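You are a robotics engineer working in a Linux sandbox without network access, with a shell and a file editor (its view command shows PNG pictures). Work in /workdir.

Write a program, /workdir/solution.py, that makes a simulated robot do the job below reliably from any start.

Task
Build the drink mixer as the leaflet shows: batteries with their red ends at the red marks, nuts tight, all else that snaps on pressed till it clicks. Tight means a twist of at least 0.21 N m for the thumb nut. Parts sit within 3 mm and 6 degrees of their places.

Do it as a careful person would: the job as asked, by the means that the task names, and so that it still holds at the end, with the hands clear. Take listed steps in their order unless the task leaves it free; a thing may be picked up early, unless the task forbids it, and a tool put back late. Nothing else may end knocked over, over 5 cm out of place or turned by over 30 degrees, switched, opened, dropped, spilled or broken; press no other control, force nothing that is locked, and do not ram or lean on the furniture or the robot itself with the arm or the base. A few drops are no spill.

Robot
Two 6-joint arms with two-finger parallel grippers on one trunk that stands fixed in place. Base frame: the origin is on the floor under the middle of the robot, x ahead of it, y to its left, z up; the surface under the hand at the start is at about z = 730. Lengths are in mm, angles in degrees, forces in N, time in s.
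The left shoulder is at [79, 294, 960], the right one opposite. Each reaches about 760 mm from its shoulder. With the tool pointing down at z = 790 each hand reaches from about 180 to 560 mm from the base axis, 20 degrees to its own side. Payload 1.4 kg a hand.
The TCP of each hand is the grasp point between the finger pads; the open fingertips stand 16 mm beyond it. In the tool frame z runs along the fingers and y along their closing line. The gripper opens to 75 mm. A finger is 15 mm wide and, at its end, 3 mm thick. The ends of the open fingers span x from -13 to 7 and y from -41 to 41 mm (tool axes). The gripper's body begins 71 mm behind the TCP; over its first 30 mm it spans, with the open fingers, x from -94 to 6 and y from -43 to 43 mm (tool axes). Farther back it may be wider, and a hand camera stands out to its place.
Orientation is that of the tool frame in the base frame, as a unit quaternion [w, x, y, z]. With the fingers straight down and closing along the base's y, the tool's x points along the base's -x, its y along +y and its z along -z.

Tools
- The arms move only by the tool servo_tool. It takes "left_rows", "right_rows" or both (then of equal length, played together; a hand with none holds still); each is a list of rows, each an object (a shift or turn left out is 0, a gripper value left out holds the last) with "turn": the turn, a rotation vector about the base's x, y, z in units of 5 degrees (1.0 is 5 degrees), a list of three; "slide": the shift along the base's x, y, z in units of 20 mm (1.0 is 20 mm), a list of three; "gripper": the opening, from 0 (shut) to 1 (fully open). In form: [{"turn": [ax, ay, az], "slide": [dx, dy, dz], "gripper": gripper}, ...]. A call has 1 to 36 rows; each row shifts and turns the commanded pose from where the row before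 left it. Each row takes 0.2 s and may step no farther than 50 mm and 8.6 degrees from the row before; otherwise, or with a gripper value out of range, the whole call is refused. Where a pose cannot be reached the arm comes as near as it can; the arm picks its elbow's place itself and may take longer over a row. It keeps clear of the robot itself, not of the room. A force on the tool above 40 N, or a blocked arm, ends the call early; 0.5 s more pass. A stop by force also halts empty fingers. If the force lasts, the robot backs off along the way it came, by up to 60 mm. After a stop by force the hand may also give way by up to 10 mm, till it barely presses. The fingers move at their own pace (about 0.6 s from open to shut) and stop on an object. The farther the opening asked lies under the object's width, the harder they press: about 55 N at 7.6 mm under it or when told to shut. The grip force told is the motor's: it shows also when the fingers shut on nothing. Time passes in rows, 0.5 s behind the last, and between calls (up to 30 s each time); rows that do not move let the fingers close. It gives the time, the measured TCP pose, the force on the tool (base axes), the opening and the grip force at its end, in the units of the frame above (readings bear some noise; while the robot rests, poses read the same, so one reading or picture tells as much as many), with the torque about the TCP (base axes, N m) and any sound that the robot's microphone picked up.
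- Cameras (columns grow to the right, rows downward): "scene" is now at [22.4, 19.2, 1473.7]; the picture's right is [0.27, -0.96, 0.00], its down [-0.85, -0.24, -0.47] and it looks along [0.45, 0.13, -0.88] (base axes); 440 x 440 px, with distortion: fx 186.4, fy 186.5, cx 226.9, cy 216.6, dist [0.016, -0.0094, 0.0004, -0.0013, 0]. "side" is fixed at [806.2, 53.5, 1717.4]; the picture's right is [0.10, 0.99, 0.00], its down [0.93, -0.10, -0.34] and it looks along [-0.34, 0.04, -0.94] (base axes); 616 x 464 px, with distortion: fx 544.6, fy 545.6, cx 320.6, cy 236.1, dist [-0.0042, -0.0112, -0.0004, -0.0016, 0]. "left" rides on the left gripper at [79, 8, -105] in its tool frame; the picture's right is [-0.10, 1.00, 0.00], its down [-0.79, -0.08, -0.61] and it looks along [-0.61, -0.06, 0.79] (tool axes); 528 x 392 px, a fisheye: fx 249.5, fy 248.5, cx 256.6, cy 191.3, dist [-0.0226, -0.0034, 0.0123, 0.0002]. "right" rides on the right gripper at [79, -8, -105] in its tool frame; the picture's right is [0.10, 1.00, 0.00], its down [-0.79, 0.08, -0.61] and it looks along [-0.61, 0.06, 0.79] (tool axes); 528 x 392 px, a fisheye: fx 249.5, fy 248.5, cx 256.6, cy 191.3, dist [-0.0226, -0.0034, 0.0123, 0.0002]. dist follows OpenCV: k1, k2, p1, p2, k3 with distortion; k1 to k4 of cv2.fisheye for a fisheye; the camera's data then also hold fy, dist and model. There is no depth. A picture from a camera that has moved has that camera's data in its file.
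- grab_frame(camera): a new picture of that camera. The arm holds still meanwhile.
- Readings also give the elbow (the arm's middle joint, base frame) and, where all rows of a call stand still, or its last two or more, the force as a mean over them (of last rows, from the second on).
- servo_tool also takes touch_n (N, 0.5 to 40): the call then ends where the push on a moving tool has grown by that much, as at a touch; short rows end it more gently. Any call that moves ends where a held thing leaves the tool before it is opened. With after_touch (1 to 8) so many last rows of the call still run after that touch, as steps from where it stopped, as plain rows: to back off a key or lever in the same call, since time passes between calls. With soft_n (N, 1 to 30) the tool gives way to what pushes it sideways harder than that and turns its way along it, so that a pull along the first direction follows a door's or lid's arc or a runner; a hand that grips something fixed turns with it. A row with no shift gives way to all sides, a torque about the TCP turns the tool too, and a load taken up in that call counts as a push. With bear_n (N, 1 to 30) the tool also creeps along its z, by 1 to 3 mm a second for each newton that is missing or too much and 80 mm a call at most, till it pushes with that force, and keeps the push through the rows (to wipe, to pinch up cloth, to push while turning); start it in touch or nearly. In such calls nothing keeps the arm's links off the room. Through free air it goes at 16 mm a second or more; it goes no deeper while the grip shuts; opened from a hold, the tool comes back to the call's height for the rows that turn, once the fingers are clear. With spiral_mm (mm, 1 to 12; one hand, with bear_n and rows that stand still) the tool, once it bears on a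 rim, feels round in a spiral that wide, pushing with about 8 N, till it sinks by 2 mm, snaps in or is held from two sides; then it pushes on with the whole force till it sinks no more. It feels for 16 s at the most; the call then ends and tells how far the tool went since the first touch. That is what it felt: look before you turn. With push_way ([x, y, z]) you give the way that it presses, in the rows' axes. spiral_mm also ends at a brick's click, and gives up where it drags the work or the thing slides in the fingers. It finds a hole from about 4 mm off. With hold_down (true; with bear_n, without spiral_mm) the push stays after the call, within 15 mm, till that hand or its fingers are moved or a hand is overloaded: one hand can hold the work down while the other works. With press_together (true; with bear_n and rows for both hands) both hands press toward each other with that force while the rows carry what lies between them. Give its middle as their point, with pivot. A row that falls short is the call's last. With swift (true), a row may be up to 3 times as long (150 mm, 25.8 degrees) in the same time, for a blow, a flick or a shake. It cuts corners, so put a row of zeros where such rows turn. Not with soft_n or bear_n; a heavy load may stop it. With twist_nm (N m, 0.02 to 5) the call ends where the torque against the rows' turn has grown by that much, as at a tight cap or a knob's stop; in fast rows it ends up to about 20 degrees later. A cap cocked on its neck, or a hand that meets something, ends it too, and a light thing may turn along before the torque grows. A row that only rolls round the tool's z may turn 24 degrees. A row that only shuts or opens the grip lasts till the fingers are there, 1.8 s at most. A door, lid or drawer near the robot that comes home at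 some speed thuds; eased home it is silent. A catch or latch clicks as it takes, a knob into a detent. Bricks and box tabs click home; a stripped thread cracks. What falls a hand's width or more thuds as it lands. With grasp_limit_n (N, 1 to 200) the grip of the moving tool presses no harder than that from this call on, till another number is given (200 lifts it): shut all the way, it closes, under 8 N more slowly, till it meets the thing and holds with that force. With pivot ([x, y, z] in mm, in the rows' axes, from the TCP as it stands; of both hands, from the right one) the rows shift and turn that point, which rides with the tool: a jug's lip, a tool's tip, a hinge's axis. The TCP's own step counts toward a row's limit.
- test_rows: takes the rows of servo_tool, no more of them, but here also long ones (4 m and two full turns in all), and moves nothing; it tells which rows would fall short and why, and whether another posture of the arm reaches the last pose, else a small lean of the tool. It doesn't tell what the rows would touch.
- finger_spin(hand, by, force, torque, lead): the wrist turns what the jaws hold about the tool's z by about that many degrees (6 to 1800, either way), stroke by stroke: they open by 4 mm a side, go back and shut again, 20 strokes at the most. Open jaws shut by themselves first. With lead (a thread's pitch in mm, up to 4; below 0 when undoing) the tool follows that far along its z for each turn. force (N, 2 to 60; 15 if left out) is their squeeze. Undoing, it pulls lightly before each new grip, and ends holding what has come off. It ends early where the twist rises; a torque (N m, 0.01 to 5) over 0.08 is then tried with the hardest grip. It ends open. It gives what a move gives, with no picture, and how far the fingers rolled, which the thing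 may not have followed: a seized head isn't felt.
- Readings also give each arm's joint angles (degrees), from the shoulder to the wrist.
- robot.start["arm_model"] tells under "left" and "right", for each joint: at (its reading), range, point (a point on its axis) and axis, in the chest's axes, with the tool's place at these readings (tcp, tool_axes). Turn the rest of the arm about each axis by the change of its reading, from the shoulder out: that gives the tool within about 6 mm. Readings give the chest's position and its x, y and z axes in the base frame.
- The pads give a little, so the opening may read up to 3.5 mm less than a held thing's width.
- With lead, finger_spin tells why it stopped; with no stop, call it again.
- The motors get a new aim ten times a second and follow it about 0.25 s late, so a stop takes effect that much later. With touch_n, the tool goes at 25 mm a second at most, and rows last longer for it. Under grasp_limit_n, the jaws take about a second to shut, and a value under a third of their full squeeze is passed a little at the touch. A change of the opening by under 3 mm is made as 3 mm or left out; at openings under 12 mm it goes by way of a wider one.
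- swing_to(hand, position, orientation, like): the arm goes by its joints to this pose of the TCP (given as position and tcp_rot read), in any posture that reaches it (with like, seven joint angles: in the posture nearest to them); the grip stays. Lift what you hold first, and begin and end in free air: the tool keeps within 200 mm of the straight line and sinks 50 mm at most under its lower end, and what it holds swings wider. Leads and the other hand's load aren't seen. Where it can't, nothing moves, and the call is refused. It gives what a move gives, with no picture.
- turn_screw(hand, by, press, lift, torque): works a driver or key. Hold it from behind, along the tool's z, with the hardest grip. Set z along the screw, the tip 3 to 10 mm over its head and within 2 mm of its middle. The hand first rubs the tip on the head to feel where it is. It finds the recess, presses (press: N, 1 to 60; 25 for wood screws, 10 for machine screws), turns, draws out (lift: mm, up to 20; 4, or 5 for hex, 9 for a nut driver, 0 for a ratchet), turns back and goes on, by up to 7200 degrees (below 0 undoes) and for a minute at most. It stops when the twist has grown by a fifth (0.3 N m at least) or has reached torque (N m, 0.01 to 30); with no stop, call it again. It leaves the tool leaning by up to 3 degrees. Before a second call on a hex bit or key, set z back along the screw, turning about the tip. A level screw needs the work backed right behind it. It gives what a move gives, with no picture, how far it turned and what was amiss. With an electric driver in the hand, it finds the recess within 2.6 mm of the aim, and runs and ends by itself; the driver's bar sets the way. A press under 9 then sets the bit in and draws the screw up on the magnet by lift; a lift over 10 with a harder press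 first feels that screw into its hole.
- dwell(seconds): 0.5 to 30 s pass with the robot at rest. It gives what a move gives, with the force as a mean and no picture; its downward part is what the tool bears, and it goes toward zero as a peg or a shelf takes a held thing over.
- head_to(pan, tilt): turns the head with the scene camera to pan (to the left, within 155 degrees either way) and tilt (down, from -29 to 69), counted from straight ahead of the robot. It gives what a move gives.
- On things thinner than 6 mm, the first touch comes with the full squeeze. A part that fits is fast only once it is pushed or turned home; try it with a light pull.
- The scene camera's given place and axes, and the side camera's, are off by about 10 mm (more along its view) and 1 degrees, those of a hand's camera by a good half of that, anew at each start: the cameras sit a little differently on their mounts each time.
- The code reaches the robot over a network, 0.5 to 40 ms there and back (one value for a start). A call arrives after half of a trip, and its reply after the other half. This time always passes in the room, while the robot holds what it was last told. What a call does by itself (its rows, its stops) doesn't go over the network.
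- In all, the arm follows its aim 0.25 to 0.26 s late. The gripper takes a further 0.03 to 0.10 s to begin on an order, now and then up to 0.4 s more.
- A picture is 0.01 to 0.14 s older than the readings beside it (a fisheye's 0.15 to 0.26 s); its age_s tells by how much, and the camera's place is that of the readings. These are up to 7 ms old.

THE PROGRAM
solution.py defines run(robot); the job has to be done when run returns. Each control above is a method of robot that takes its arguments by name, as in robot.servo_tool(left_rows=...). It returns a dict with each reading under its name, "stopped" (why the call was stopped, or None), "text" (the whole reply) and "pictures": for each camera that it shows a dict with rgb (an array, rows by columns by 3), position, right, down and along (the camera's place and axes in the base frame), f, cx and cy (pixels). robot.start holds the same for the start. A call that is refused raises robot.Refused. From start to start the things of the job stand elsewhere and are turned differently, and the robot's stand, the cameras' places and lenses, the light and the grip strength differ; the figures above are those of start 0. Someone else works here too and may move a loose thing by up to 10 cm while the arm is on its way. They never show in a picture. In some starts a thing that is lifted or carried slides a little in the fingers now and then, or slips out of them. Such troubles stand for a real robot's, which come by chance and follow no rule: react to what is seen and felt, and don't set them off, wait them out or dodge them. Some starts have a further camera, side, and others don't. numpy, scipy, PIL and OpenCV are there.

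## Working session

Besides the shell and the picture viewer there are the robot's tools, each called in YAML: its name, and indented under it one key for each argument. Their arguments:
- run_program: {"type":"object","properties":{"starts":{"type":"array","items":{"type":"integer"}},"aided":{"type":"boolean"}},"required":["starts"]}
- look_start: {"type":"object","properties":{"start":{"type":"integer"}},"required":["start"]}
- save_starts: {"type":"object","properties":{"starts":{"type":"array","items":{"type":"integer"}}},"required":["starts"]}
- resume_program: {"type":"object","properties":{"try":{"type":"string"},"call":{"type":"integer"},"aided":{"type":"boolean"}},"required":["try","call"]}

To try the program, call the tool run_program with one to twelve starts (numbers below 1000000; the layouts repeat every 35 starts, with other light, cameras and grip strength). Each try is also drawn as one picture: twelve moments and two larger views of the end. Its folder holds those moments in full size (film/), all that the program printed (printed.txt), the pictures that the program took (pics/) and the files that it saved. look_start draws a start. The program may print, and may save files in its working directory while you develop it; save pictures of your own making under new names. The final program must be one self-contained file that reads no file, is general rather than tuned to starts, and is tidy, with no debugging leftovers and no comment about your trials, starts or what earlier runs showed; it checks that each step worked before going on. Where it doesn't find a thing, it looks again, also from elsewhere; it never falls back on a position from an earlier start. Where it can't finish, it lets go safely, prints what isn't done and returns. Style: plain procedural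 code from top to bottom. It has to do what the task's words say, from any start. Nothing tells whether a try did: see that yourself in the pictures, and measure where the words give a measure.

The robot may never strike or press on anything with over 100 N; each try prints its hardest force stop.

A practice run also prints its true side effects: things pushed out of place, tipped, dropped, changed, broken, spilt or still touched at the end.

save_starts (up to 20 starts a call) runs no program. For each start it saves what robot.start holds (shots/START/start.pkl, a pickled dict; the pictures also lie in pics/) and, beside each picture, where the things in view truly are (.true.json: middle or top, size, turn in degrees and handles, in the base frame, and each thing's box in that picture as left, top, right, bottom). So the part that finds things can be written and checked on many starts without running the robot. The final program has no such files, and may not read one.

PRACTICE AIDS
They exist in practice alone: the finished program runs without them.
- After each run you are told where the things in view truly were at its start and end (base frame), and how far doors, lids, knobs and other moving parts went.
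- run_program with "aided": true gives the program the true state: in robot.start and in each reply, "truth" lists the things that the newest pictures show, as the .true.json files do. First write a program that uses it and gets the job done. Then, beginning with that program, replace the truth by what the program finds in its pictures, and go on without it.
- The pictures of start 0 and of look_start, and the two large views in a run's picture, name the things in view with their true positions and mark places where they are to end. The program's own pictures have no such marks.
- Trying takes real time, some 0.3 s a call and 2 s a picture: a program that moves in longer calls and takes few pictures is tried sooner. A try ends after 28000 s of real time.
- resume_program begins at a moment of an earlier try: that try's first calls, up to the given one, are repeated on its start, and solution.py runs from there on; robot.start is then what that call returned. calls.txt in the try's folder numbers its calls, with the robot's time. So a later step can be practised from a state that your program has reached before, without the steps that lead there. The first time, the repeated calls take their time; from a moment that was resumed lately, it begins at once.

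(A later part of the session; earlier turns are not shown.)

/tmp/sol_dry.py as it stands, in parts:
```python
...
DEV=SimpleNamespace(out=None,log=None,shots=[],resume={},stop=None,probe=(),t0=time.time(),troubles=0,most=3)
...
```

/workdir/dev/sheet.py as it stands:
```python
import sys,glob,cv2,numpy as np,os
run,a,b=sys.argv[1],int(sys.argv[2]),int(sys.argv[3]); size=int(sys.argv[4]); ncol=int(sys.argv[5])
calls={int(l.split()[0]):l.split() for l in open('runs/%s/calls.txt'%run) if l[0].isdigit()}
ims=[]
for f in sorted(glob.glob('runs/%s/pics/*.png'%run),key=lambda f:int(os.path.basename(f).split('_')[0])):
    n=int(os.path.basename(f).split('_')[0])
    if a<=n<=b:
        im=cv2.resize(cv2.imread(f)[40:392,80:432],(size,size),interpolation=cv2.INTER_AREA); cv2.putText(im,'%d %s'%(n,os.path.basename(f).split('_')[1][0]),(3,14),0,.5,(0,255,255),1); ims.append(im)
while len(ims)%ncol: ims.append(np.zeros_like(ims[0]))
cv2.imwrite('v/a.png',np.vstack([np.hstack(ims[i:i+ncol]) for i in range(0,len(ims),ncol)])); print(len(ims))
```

```bash
cd /workdir && cmp solution.py final_v2.py && python3 - <<'EOF'
import glob,os
L=[l.split() for l in open('runs/059_start385/calls.txt') if l[0].isdigit()]
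g=[(int(l[0]),int(float(l[1]))) for l in L if l[3]=='grab_frame']
print(' '.join('%d:%d'%x for x in g if 500<x[1]<1250))
print(' '.join(os.path.basename(f)[:-4].replace('_left','l').replace('_right','r') for f in sorted(glob.glob('runs/059_start385/pics/*.png'),key=lambda f:int(os.path.basename(f).split('_')[0]))[75:200]))
EOF
```

```text
292:506 296:517 301:521 307:526 309:527 311:529 315:540 319:543 337:561 347:590 351:594 356:598 364:605 366:607 370:615 381:626 385:632 389:635 392:637 394:638 396:640 399:647 405:652 427:674 433:691 437:694 440:696 442:698 444:700 447:703 460:716 465:731 469:734 478:742 480:743 482:745 486:755 493:762 512:784 524:797 531:817 536:821 541:825 543:826 545:828 550:843 563:856 569:874 574:878 578:882 580:883 582:885 585:890 590:895 611:914 618:922 623:934 625:937 627:942 629:945 631:949 633:955 635:958 637:962 639:965 641:969 643:972 645:976 649:985 651:988 653:992 655:996 657:1000 659:1006 661:1009 663:1013 665:1016 667:1019 669:1023 671:1027 673:1034 675:1039 677:1042 679:1046 681:1053 683:1058 687:1090 689:1093 691:1098 693:1101 695:1106 697:1111 699:1115 701:1118 703:1122 705:1125 707:1128 709:1133 713:1141 715:1144 717:1148 719:1152 721:1156 723:1162 725:1165 727:1169 729:1173 731:1176 733:1179 735:1183 737:1190 739:1194 741:1201 743:1205 747:1236 749:1240 751:1244 753:1247
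240r 245r 256r 263l 269l 280l 283l 286l 289l 301l 305l 309l 318l 329l 333l 338l 345l 347l 349l 353l 357l 376l 387r 391r 396r 404r 406r 410r 422r 426r 430r 433r 435r 437r 440r 447r 469r 476l 480l 483l 485l 487l 490l 503l 509l 513l 522l 524l 526l 530l 537l 557l 569l 577l 582l 587l 589l 591l 596l 610l 616r 621r 625r 627r 629r 632r 637r 659r 666r 671l 673l 675l 677l 680l 682l 684l 686l 688l 690l 692l 694l 698r 700r 702r 704r 707r 709r 711r 713r 715r 717r 719r 721r 723r 725r 727r 729r 732r 734r 738l 740l 742l 744l 746l 749l 751l 753l 755l 757l 759l 761l 765r 767r 769r 771r 773r 775r 777r 779r 782r 784r 786r 788r 790r 792r
```

View /workdir/runs/059_start385/film.png

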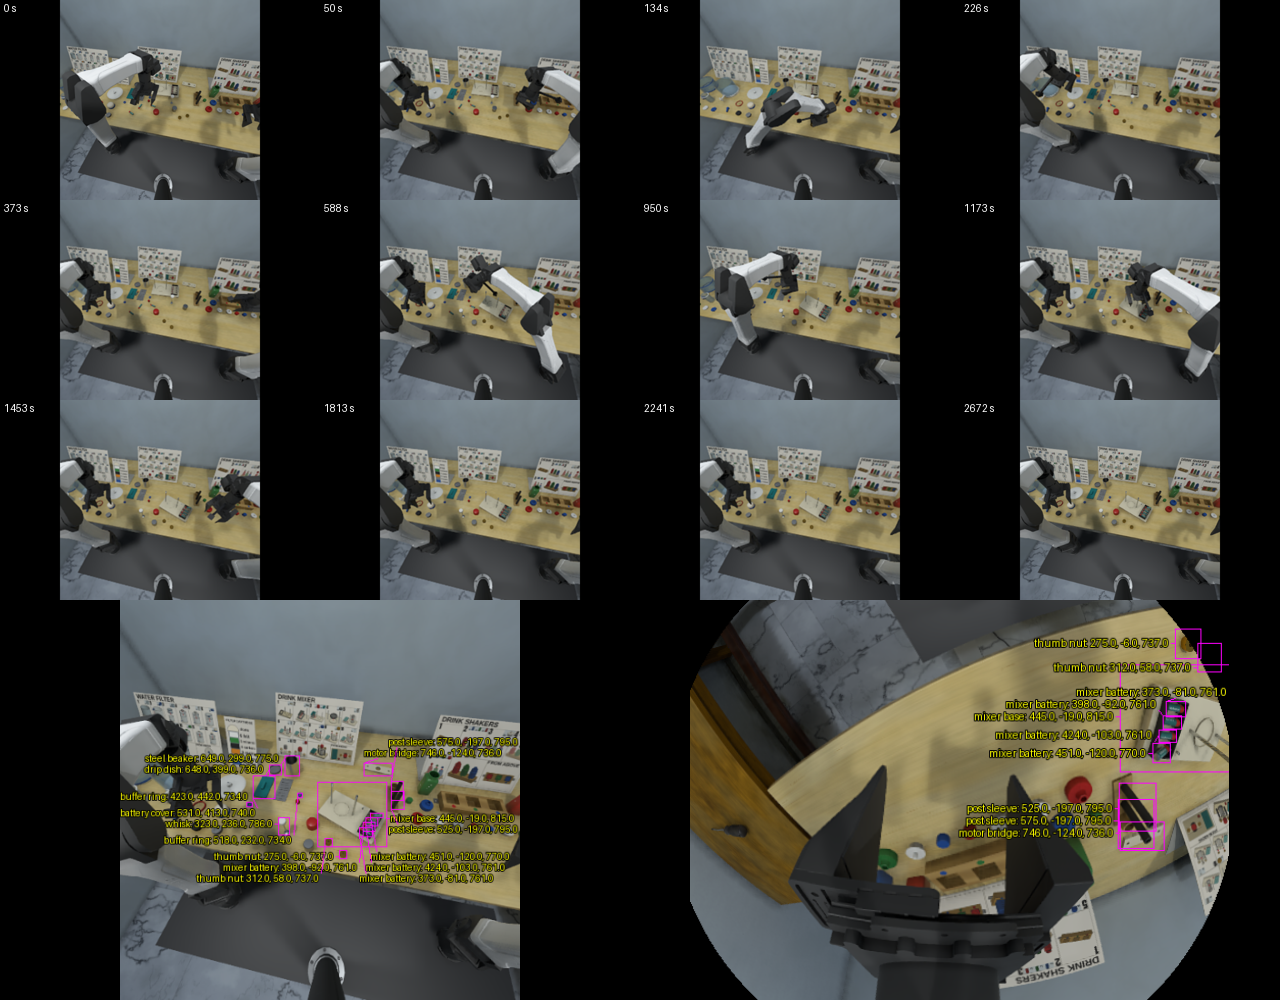

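```bash
cd /workdir && python3 dev/sheet.py 059_start385 625 675 330 4; ls runs/059_start385/pics/*.png | xargs -n1 basename | sort -n | awk -F_ '$1>=715 && $1<=734' | tr '\n' ' '; awk '$1>=586 && $1<=624{printf "%s:%s%s ", $1, $2, substr($4,1,1)}' runs/059_start385/calls.txt
```

```text
12
715_right.png 717_right.png 719_right.png 721_right.png 723_right.png 725_right.png 727_right.png 729_right.png 732_right.png 734_right.png 586:892.2s 587:893.1s 588:894.0s 589:894.9s 590:895.0g 591:896.5s 592:897.4s 593:898.3s 594:899.2s 595:900.1s 596:901.0s 597:901.9s 598:902.8s 599:903.7s 600:904.6s 601:905.6s 602:906.5s 603:907.4s 604:908.3s 605:909.2s 606:910.1s 607:911.0s 608:911.9s 609:913.0s 610:914.5s 611:914.5g 612:916.3s 613:917.2s 614:918.3s 615:919.5s 616:920.4s 617:922.8s 618:922.8g 619:923.9s 620:930.1s 621:931.1s 622:934.5s 623:934.5g 624:937.7s 
```

View /workdir/v/a.png

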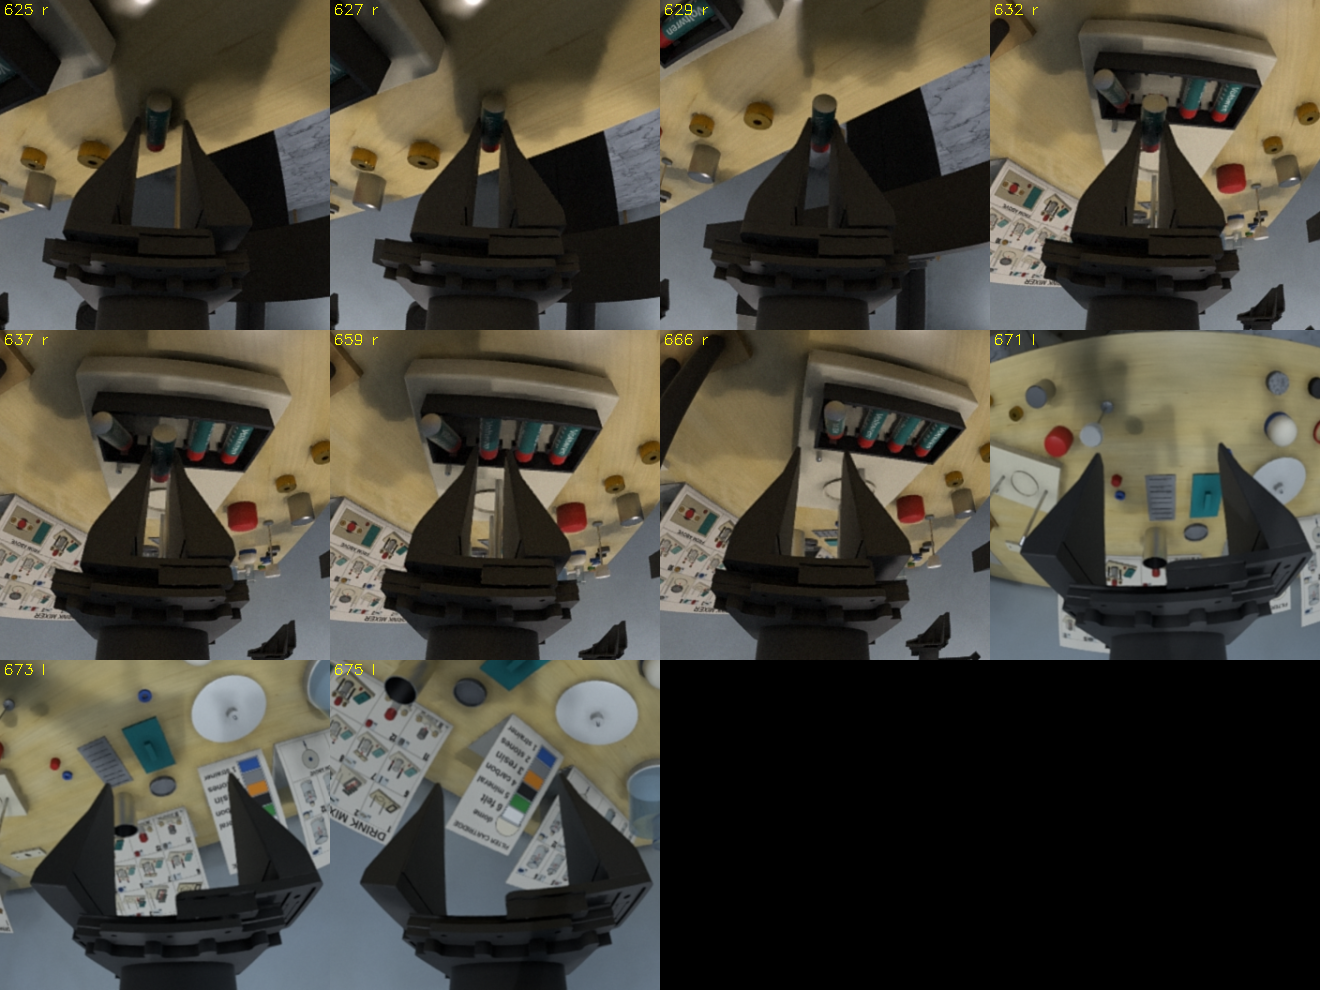

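```bash
cd /workdir && python3 dev/sheet.py 059_start385 387 570 220 6; python3 - <<'EOF'
import cv2,numpy as np
EOF
grep -n -i "stop\|force" runs/059_start385/calls.txt | head -5
```

```text
36
```

View /workdir/v/a.png

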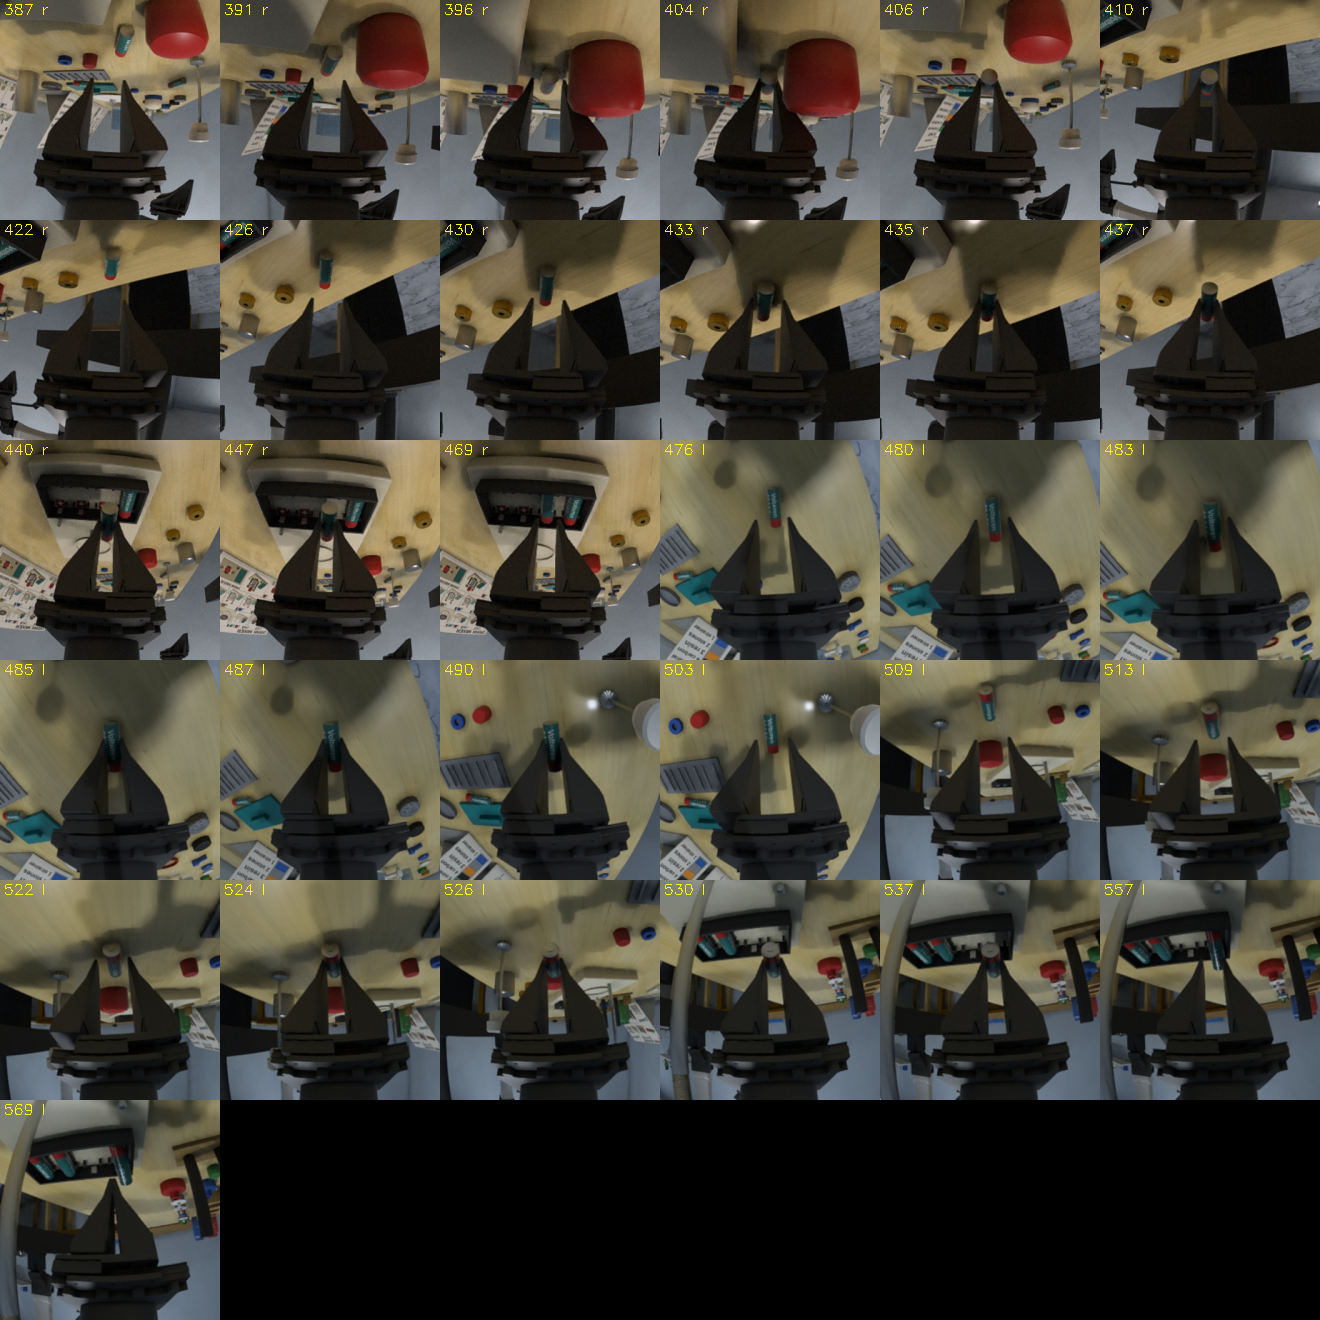

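```bash
cd /workdir; cmp solution.py runs/059_start413/solution.py
```

```text
(no output)
```

run_program:
  starts: [388]

```text
start 388: the program ran to its end; ended at 2564 s after 1848 calls; force stops 0; side effects: none; picture: runs/060_start388/film.png
truly, at the start (base frame, mm): mixer base middle [513.0, -65.0, 815.0], turned 94.0 degrees; drip dish middle [653.0, 219.0, 736.0], turned -21.0 degrees; steel beaker middle [561.0, 140.0, 775.0], turned -80.0 degrees; motor bridge middle [396.0, -259.0, 736.0], turned -180.0 degrees; post sleeve middle [425.0, -397.0, 795.0], turned -90.0 degrees; buffer ring middle [349.0, -100.0, 734.0], turned 13.0 degrees; post sleeve middle [475.0, -397.0, 795.0], turned -90.0 degrees; buffer ring middle [241.0, -142.0, 734.0], turned -98.0 degrees; whisk middle [188.0, -225.0, 786.0], turned -180.0 degrees; mixer battery middle [243.0, 86.0, 737.0], turned -114.0 degrees; mixer battery middle [348.0, 91.0, 737.0], turned -55.0 degrees; mixer battery middle [379.0, -15.0, 737.0], turned 175.0 degrees; mixer battery middle [548.0, 241.0, 737.0], turned 176.0 degrees; thumb nut middle [415.0, -325.0, 737.0], turned -72.0 degrees; thumb nut middle [499.0, -258.0, 737.0], turned 172.0 degrees; battery cover middle [427.0, 192.0, 740.0], turned -79.0 degrees
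truly, at the end (base frame, mm): mixer base middle [464.0, -64.0, 815.0], turned 94.0 degrees; drip dish middle [460.0, -14.0, 760.0], turned 11.0 degrees; steel beaker middle [460.0, -15.0, 804.0], turned -151.0 degrees; motor bridge middle [460.0, -13.0, 874.0], turned -86.0 degrees; post sleeve middle [464.0, -67.0, 811.0], turned -61.0 degrees; buffer ring middle [464.0, -67.0, 884.0], turned 31.0 degrees; post sleeve middle [457.0, 40.0, 811.0], turned 49.0 degrees; buffer ring middle [457.0, 40.0, 884.0], turned 101.0 degrees; whisk middle [461.0, -13.0, 836.0], turned 109.0 degrees; mixer battery middle [428.0, -152.0, 761.0], turned 95.0 degrees; mixer battery middle [512.0, -146.0, 761.0], turned 95.0 degrees; mixer battery middle [456.0, -150.0, 761.0], turned 94.0 degrees; mixer battery middle [484.0, -148.0, 761.0], turned 94.0 degrees; thumb nut middle [456.0, 40.0, 896.0], turned 25.0 degrees; thumb nut middle [464.0, -68.0, 896.0], turned 169.0 degrees; battery cover middle [470.0, -149.0, 778.0], turned 94.0 degrees
The mixer is built.
```

```bash
cd /workdir && cmp solution.py runs/060_start388/solution.py && cmp solution.py runs/059_start380/solution.py && echo "solution.py is the tried file"; grep -c "trace\|DEV\|#D\|truth\|open(\|pickle" solution.py; python3 - <<'EOF'
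import glob,os,cv2,numpy as np
ims=[]
for r in ['059_start%d'%s for s in (380,381,382,383,384,386,387,413)]+['060_start388']:
    f=sorted(glob.glob('runs/%s/pics/*.png'%r),key=lambda f:int(os.path.basename(f).split('_')[0]))[-1]
    film=cv2.imread('runs/%s/film.png'%r)
    a=cv2.resize(cv2.imread(f)[:330,90:420],(240,240),interpolation=cv2.INTER_AREA)
    last=sorted(glob.glob('runs/%s/film/*.png'%r))
    s=[x for x in last if 'end' not in x][-1]; b=cv2.imread(s); h,w=b.shape[:2]
    b=cv2.resize(b[int(h*.2):int(h*.62),int(w*.29):int(w*.71)],(240,240),interpolation=cv2.INTER_CUBIC)
    im=np.hstack([a,b]); cv2.putText(im,r[-3:],(3,16),0,.6,(0,255,255),2); ims.append(im)
print(last)
cv2.imwrite('v/a.png',np.vstack([np.hstack(ims[i:i+3]) for i in (0,3,6)]))
EOF
```

```text
solution.py is the tried file
0
['runs/060_start388/film/00_0s.png', 'runs/060_start388/film/01_47s.png', 'runs/060_start388/film/02_122s.png', 'runs/060_start388/film/03_240s.png', 'runs/060_start388/film/04_378s.png', 'runs/060_start388/film/05_595s.png', 'runs/060_start388/film/06_820s.png', 'runs/060_start388/film/07_1011s.png', 'runs/060_start388/film/08_1249s.png', 'runs/060_start388/film/09_1710s.png', 'runs/060_start388/film/10_2105s.png', 'runs/060_start388/film/11_2564s.png']
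```

View /workdir/v/a.png

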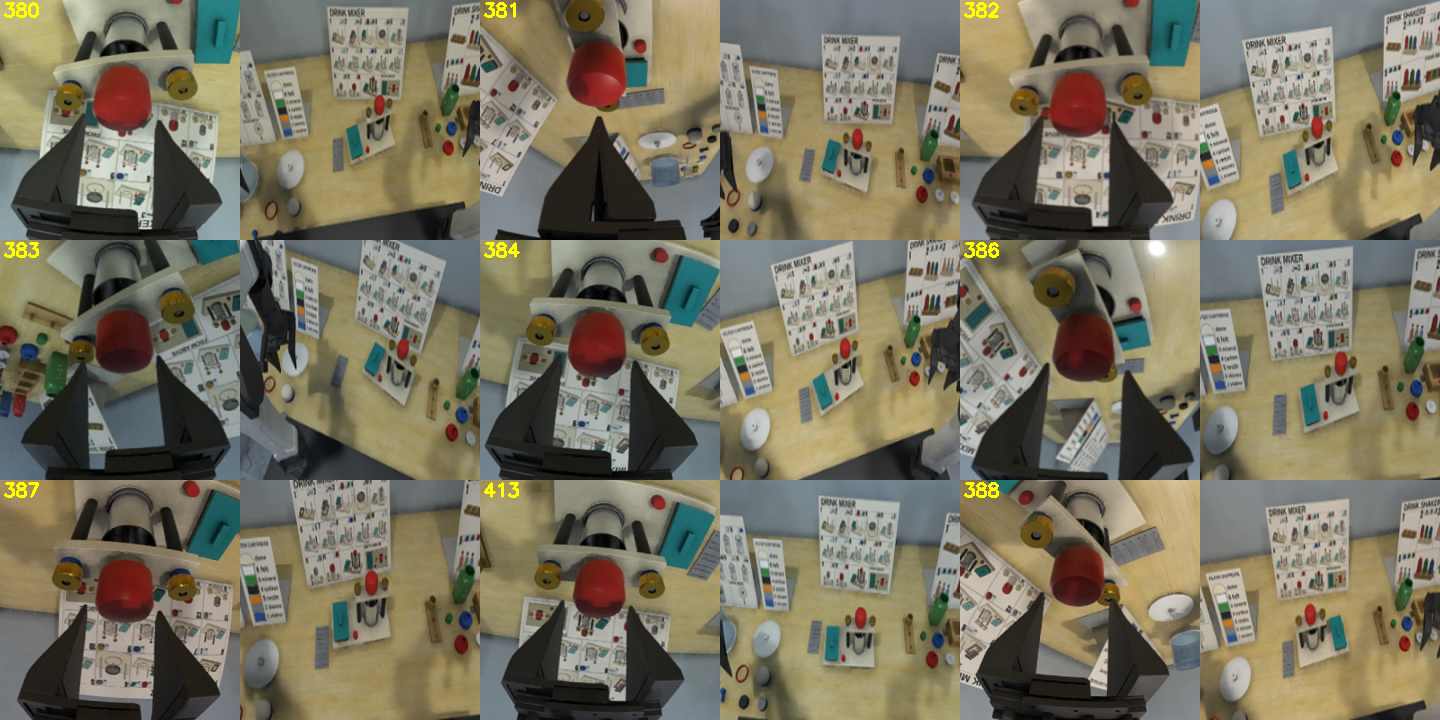

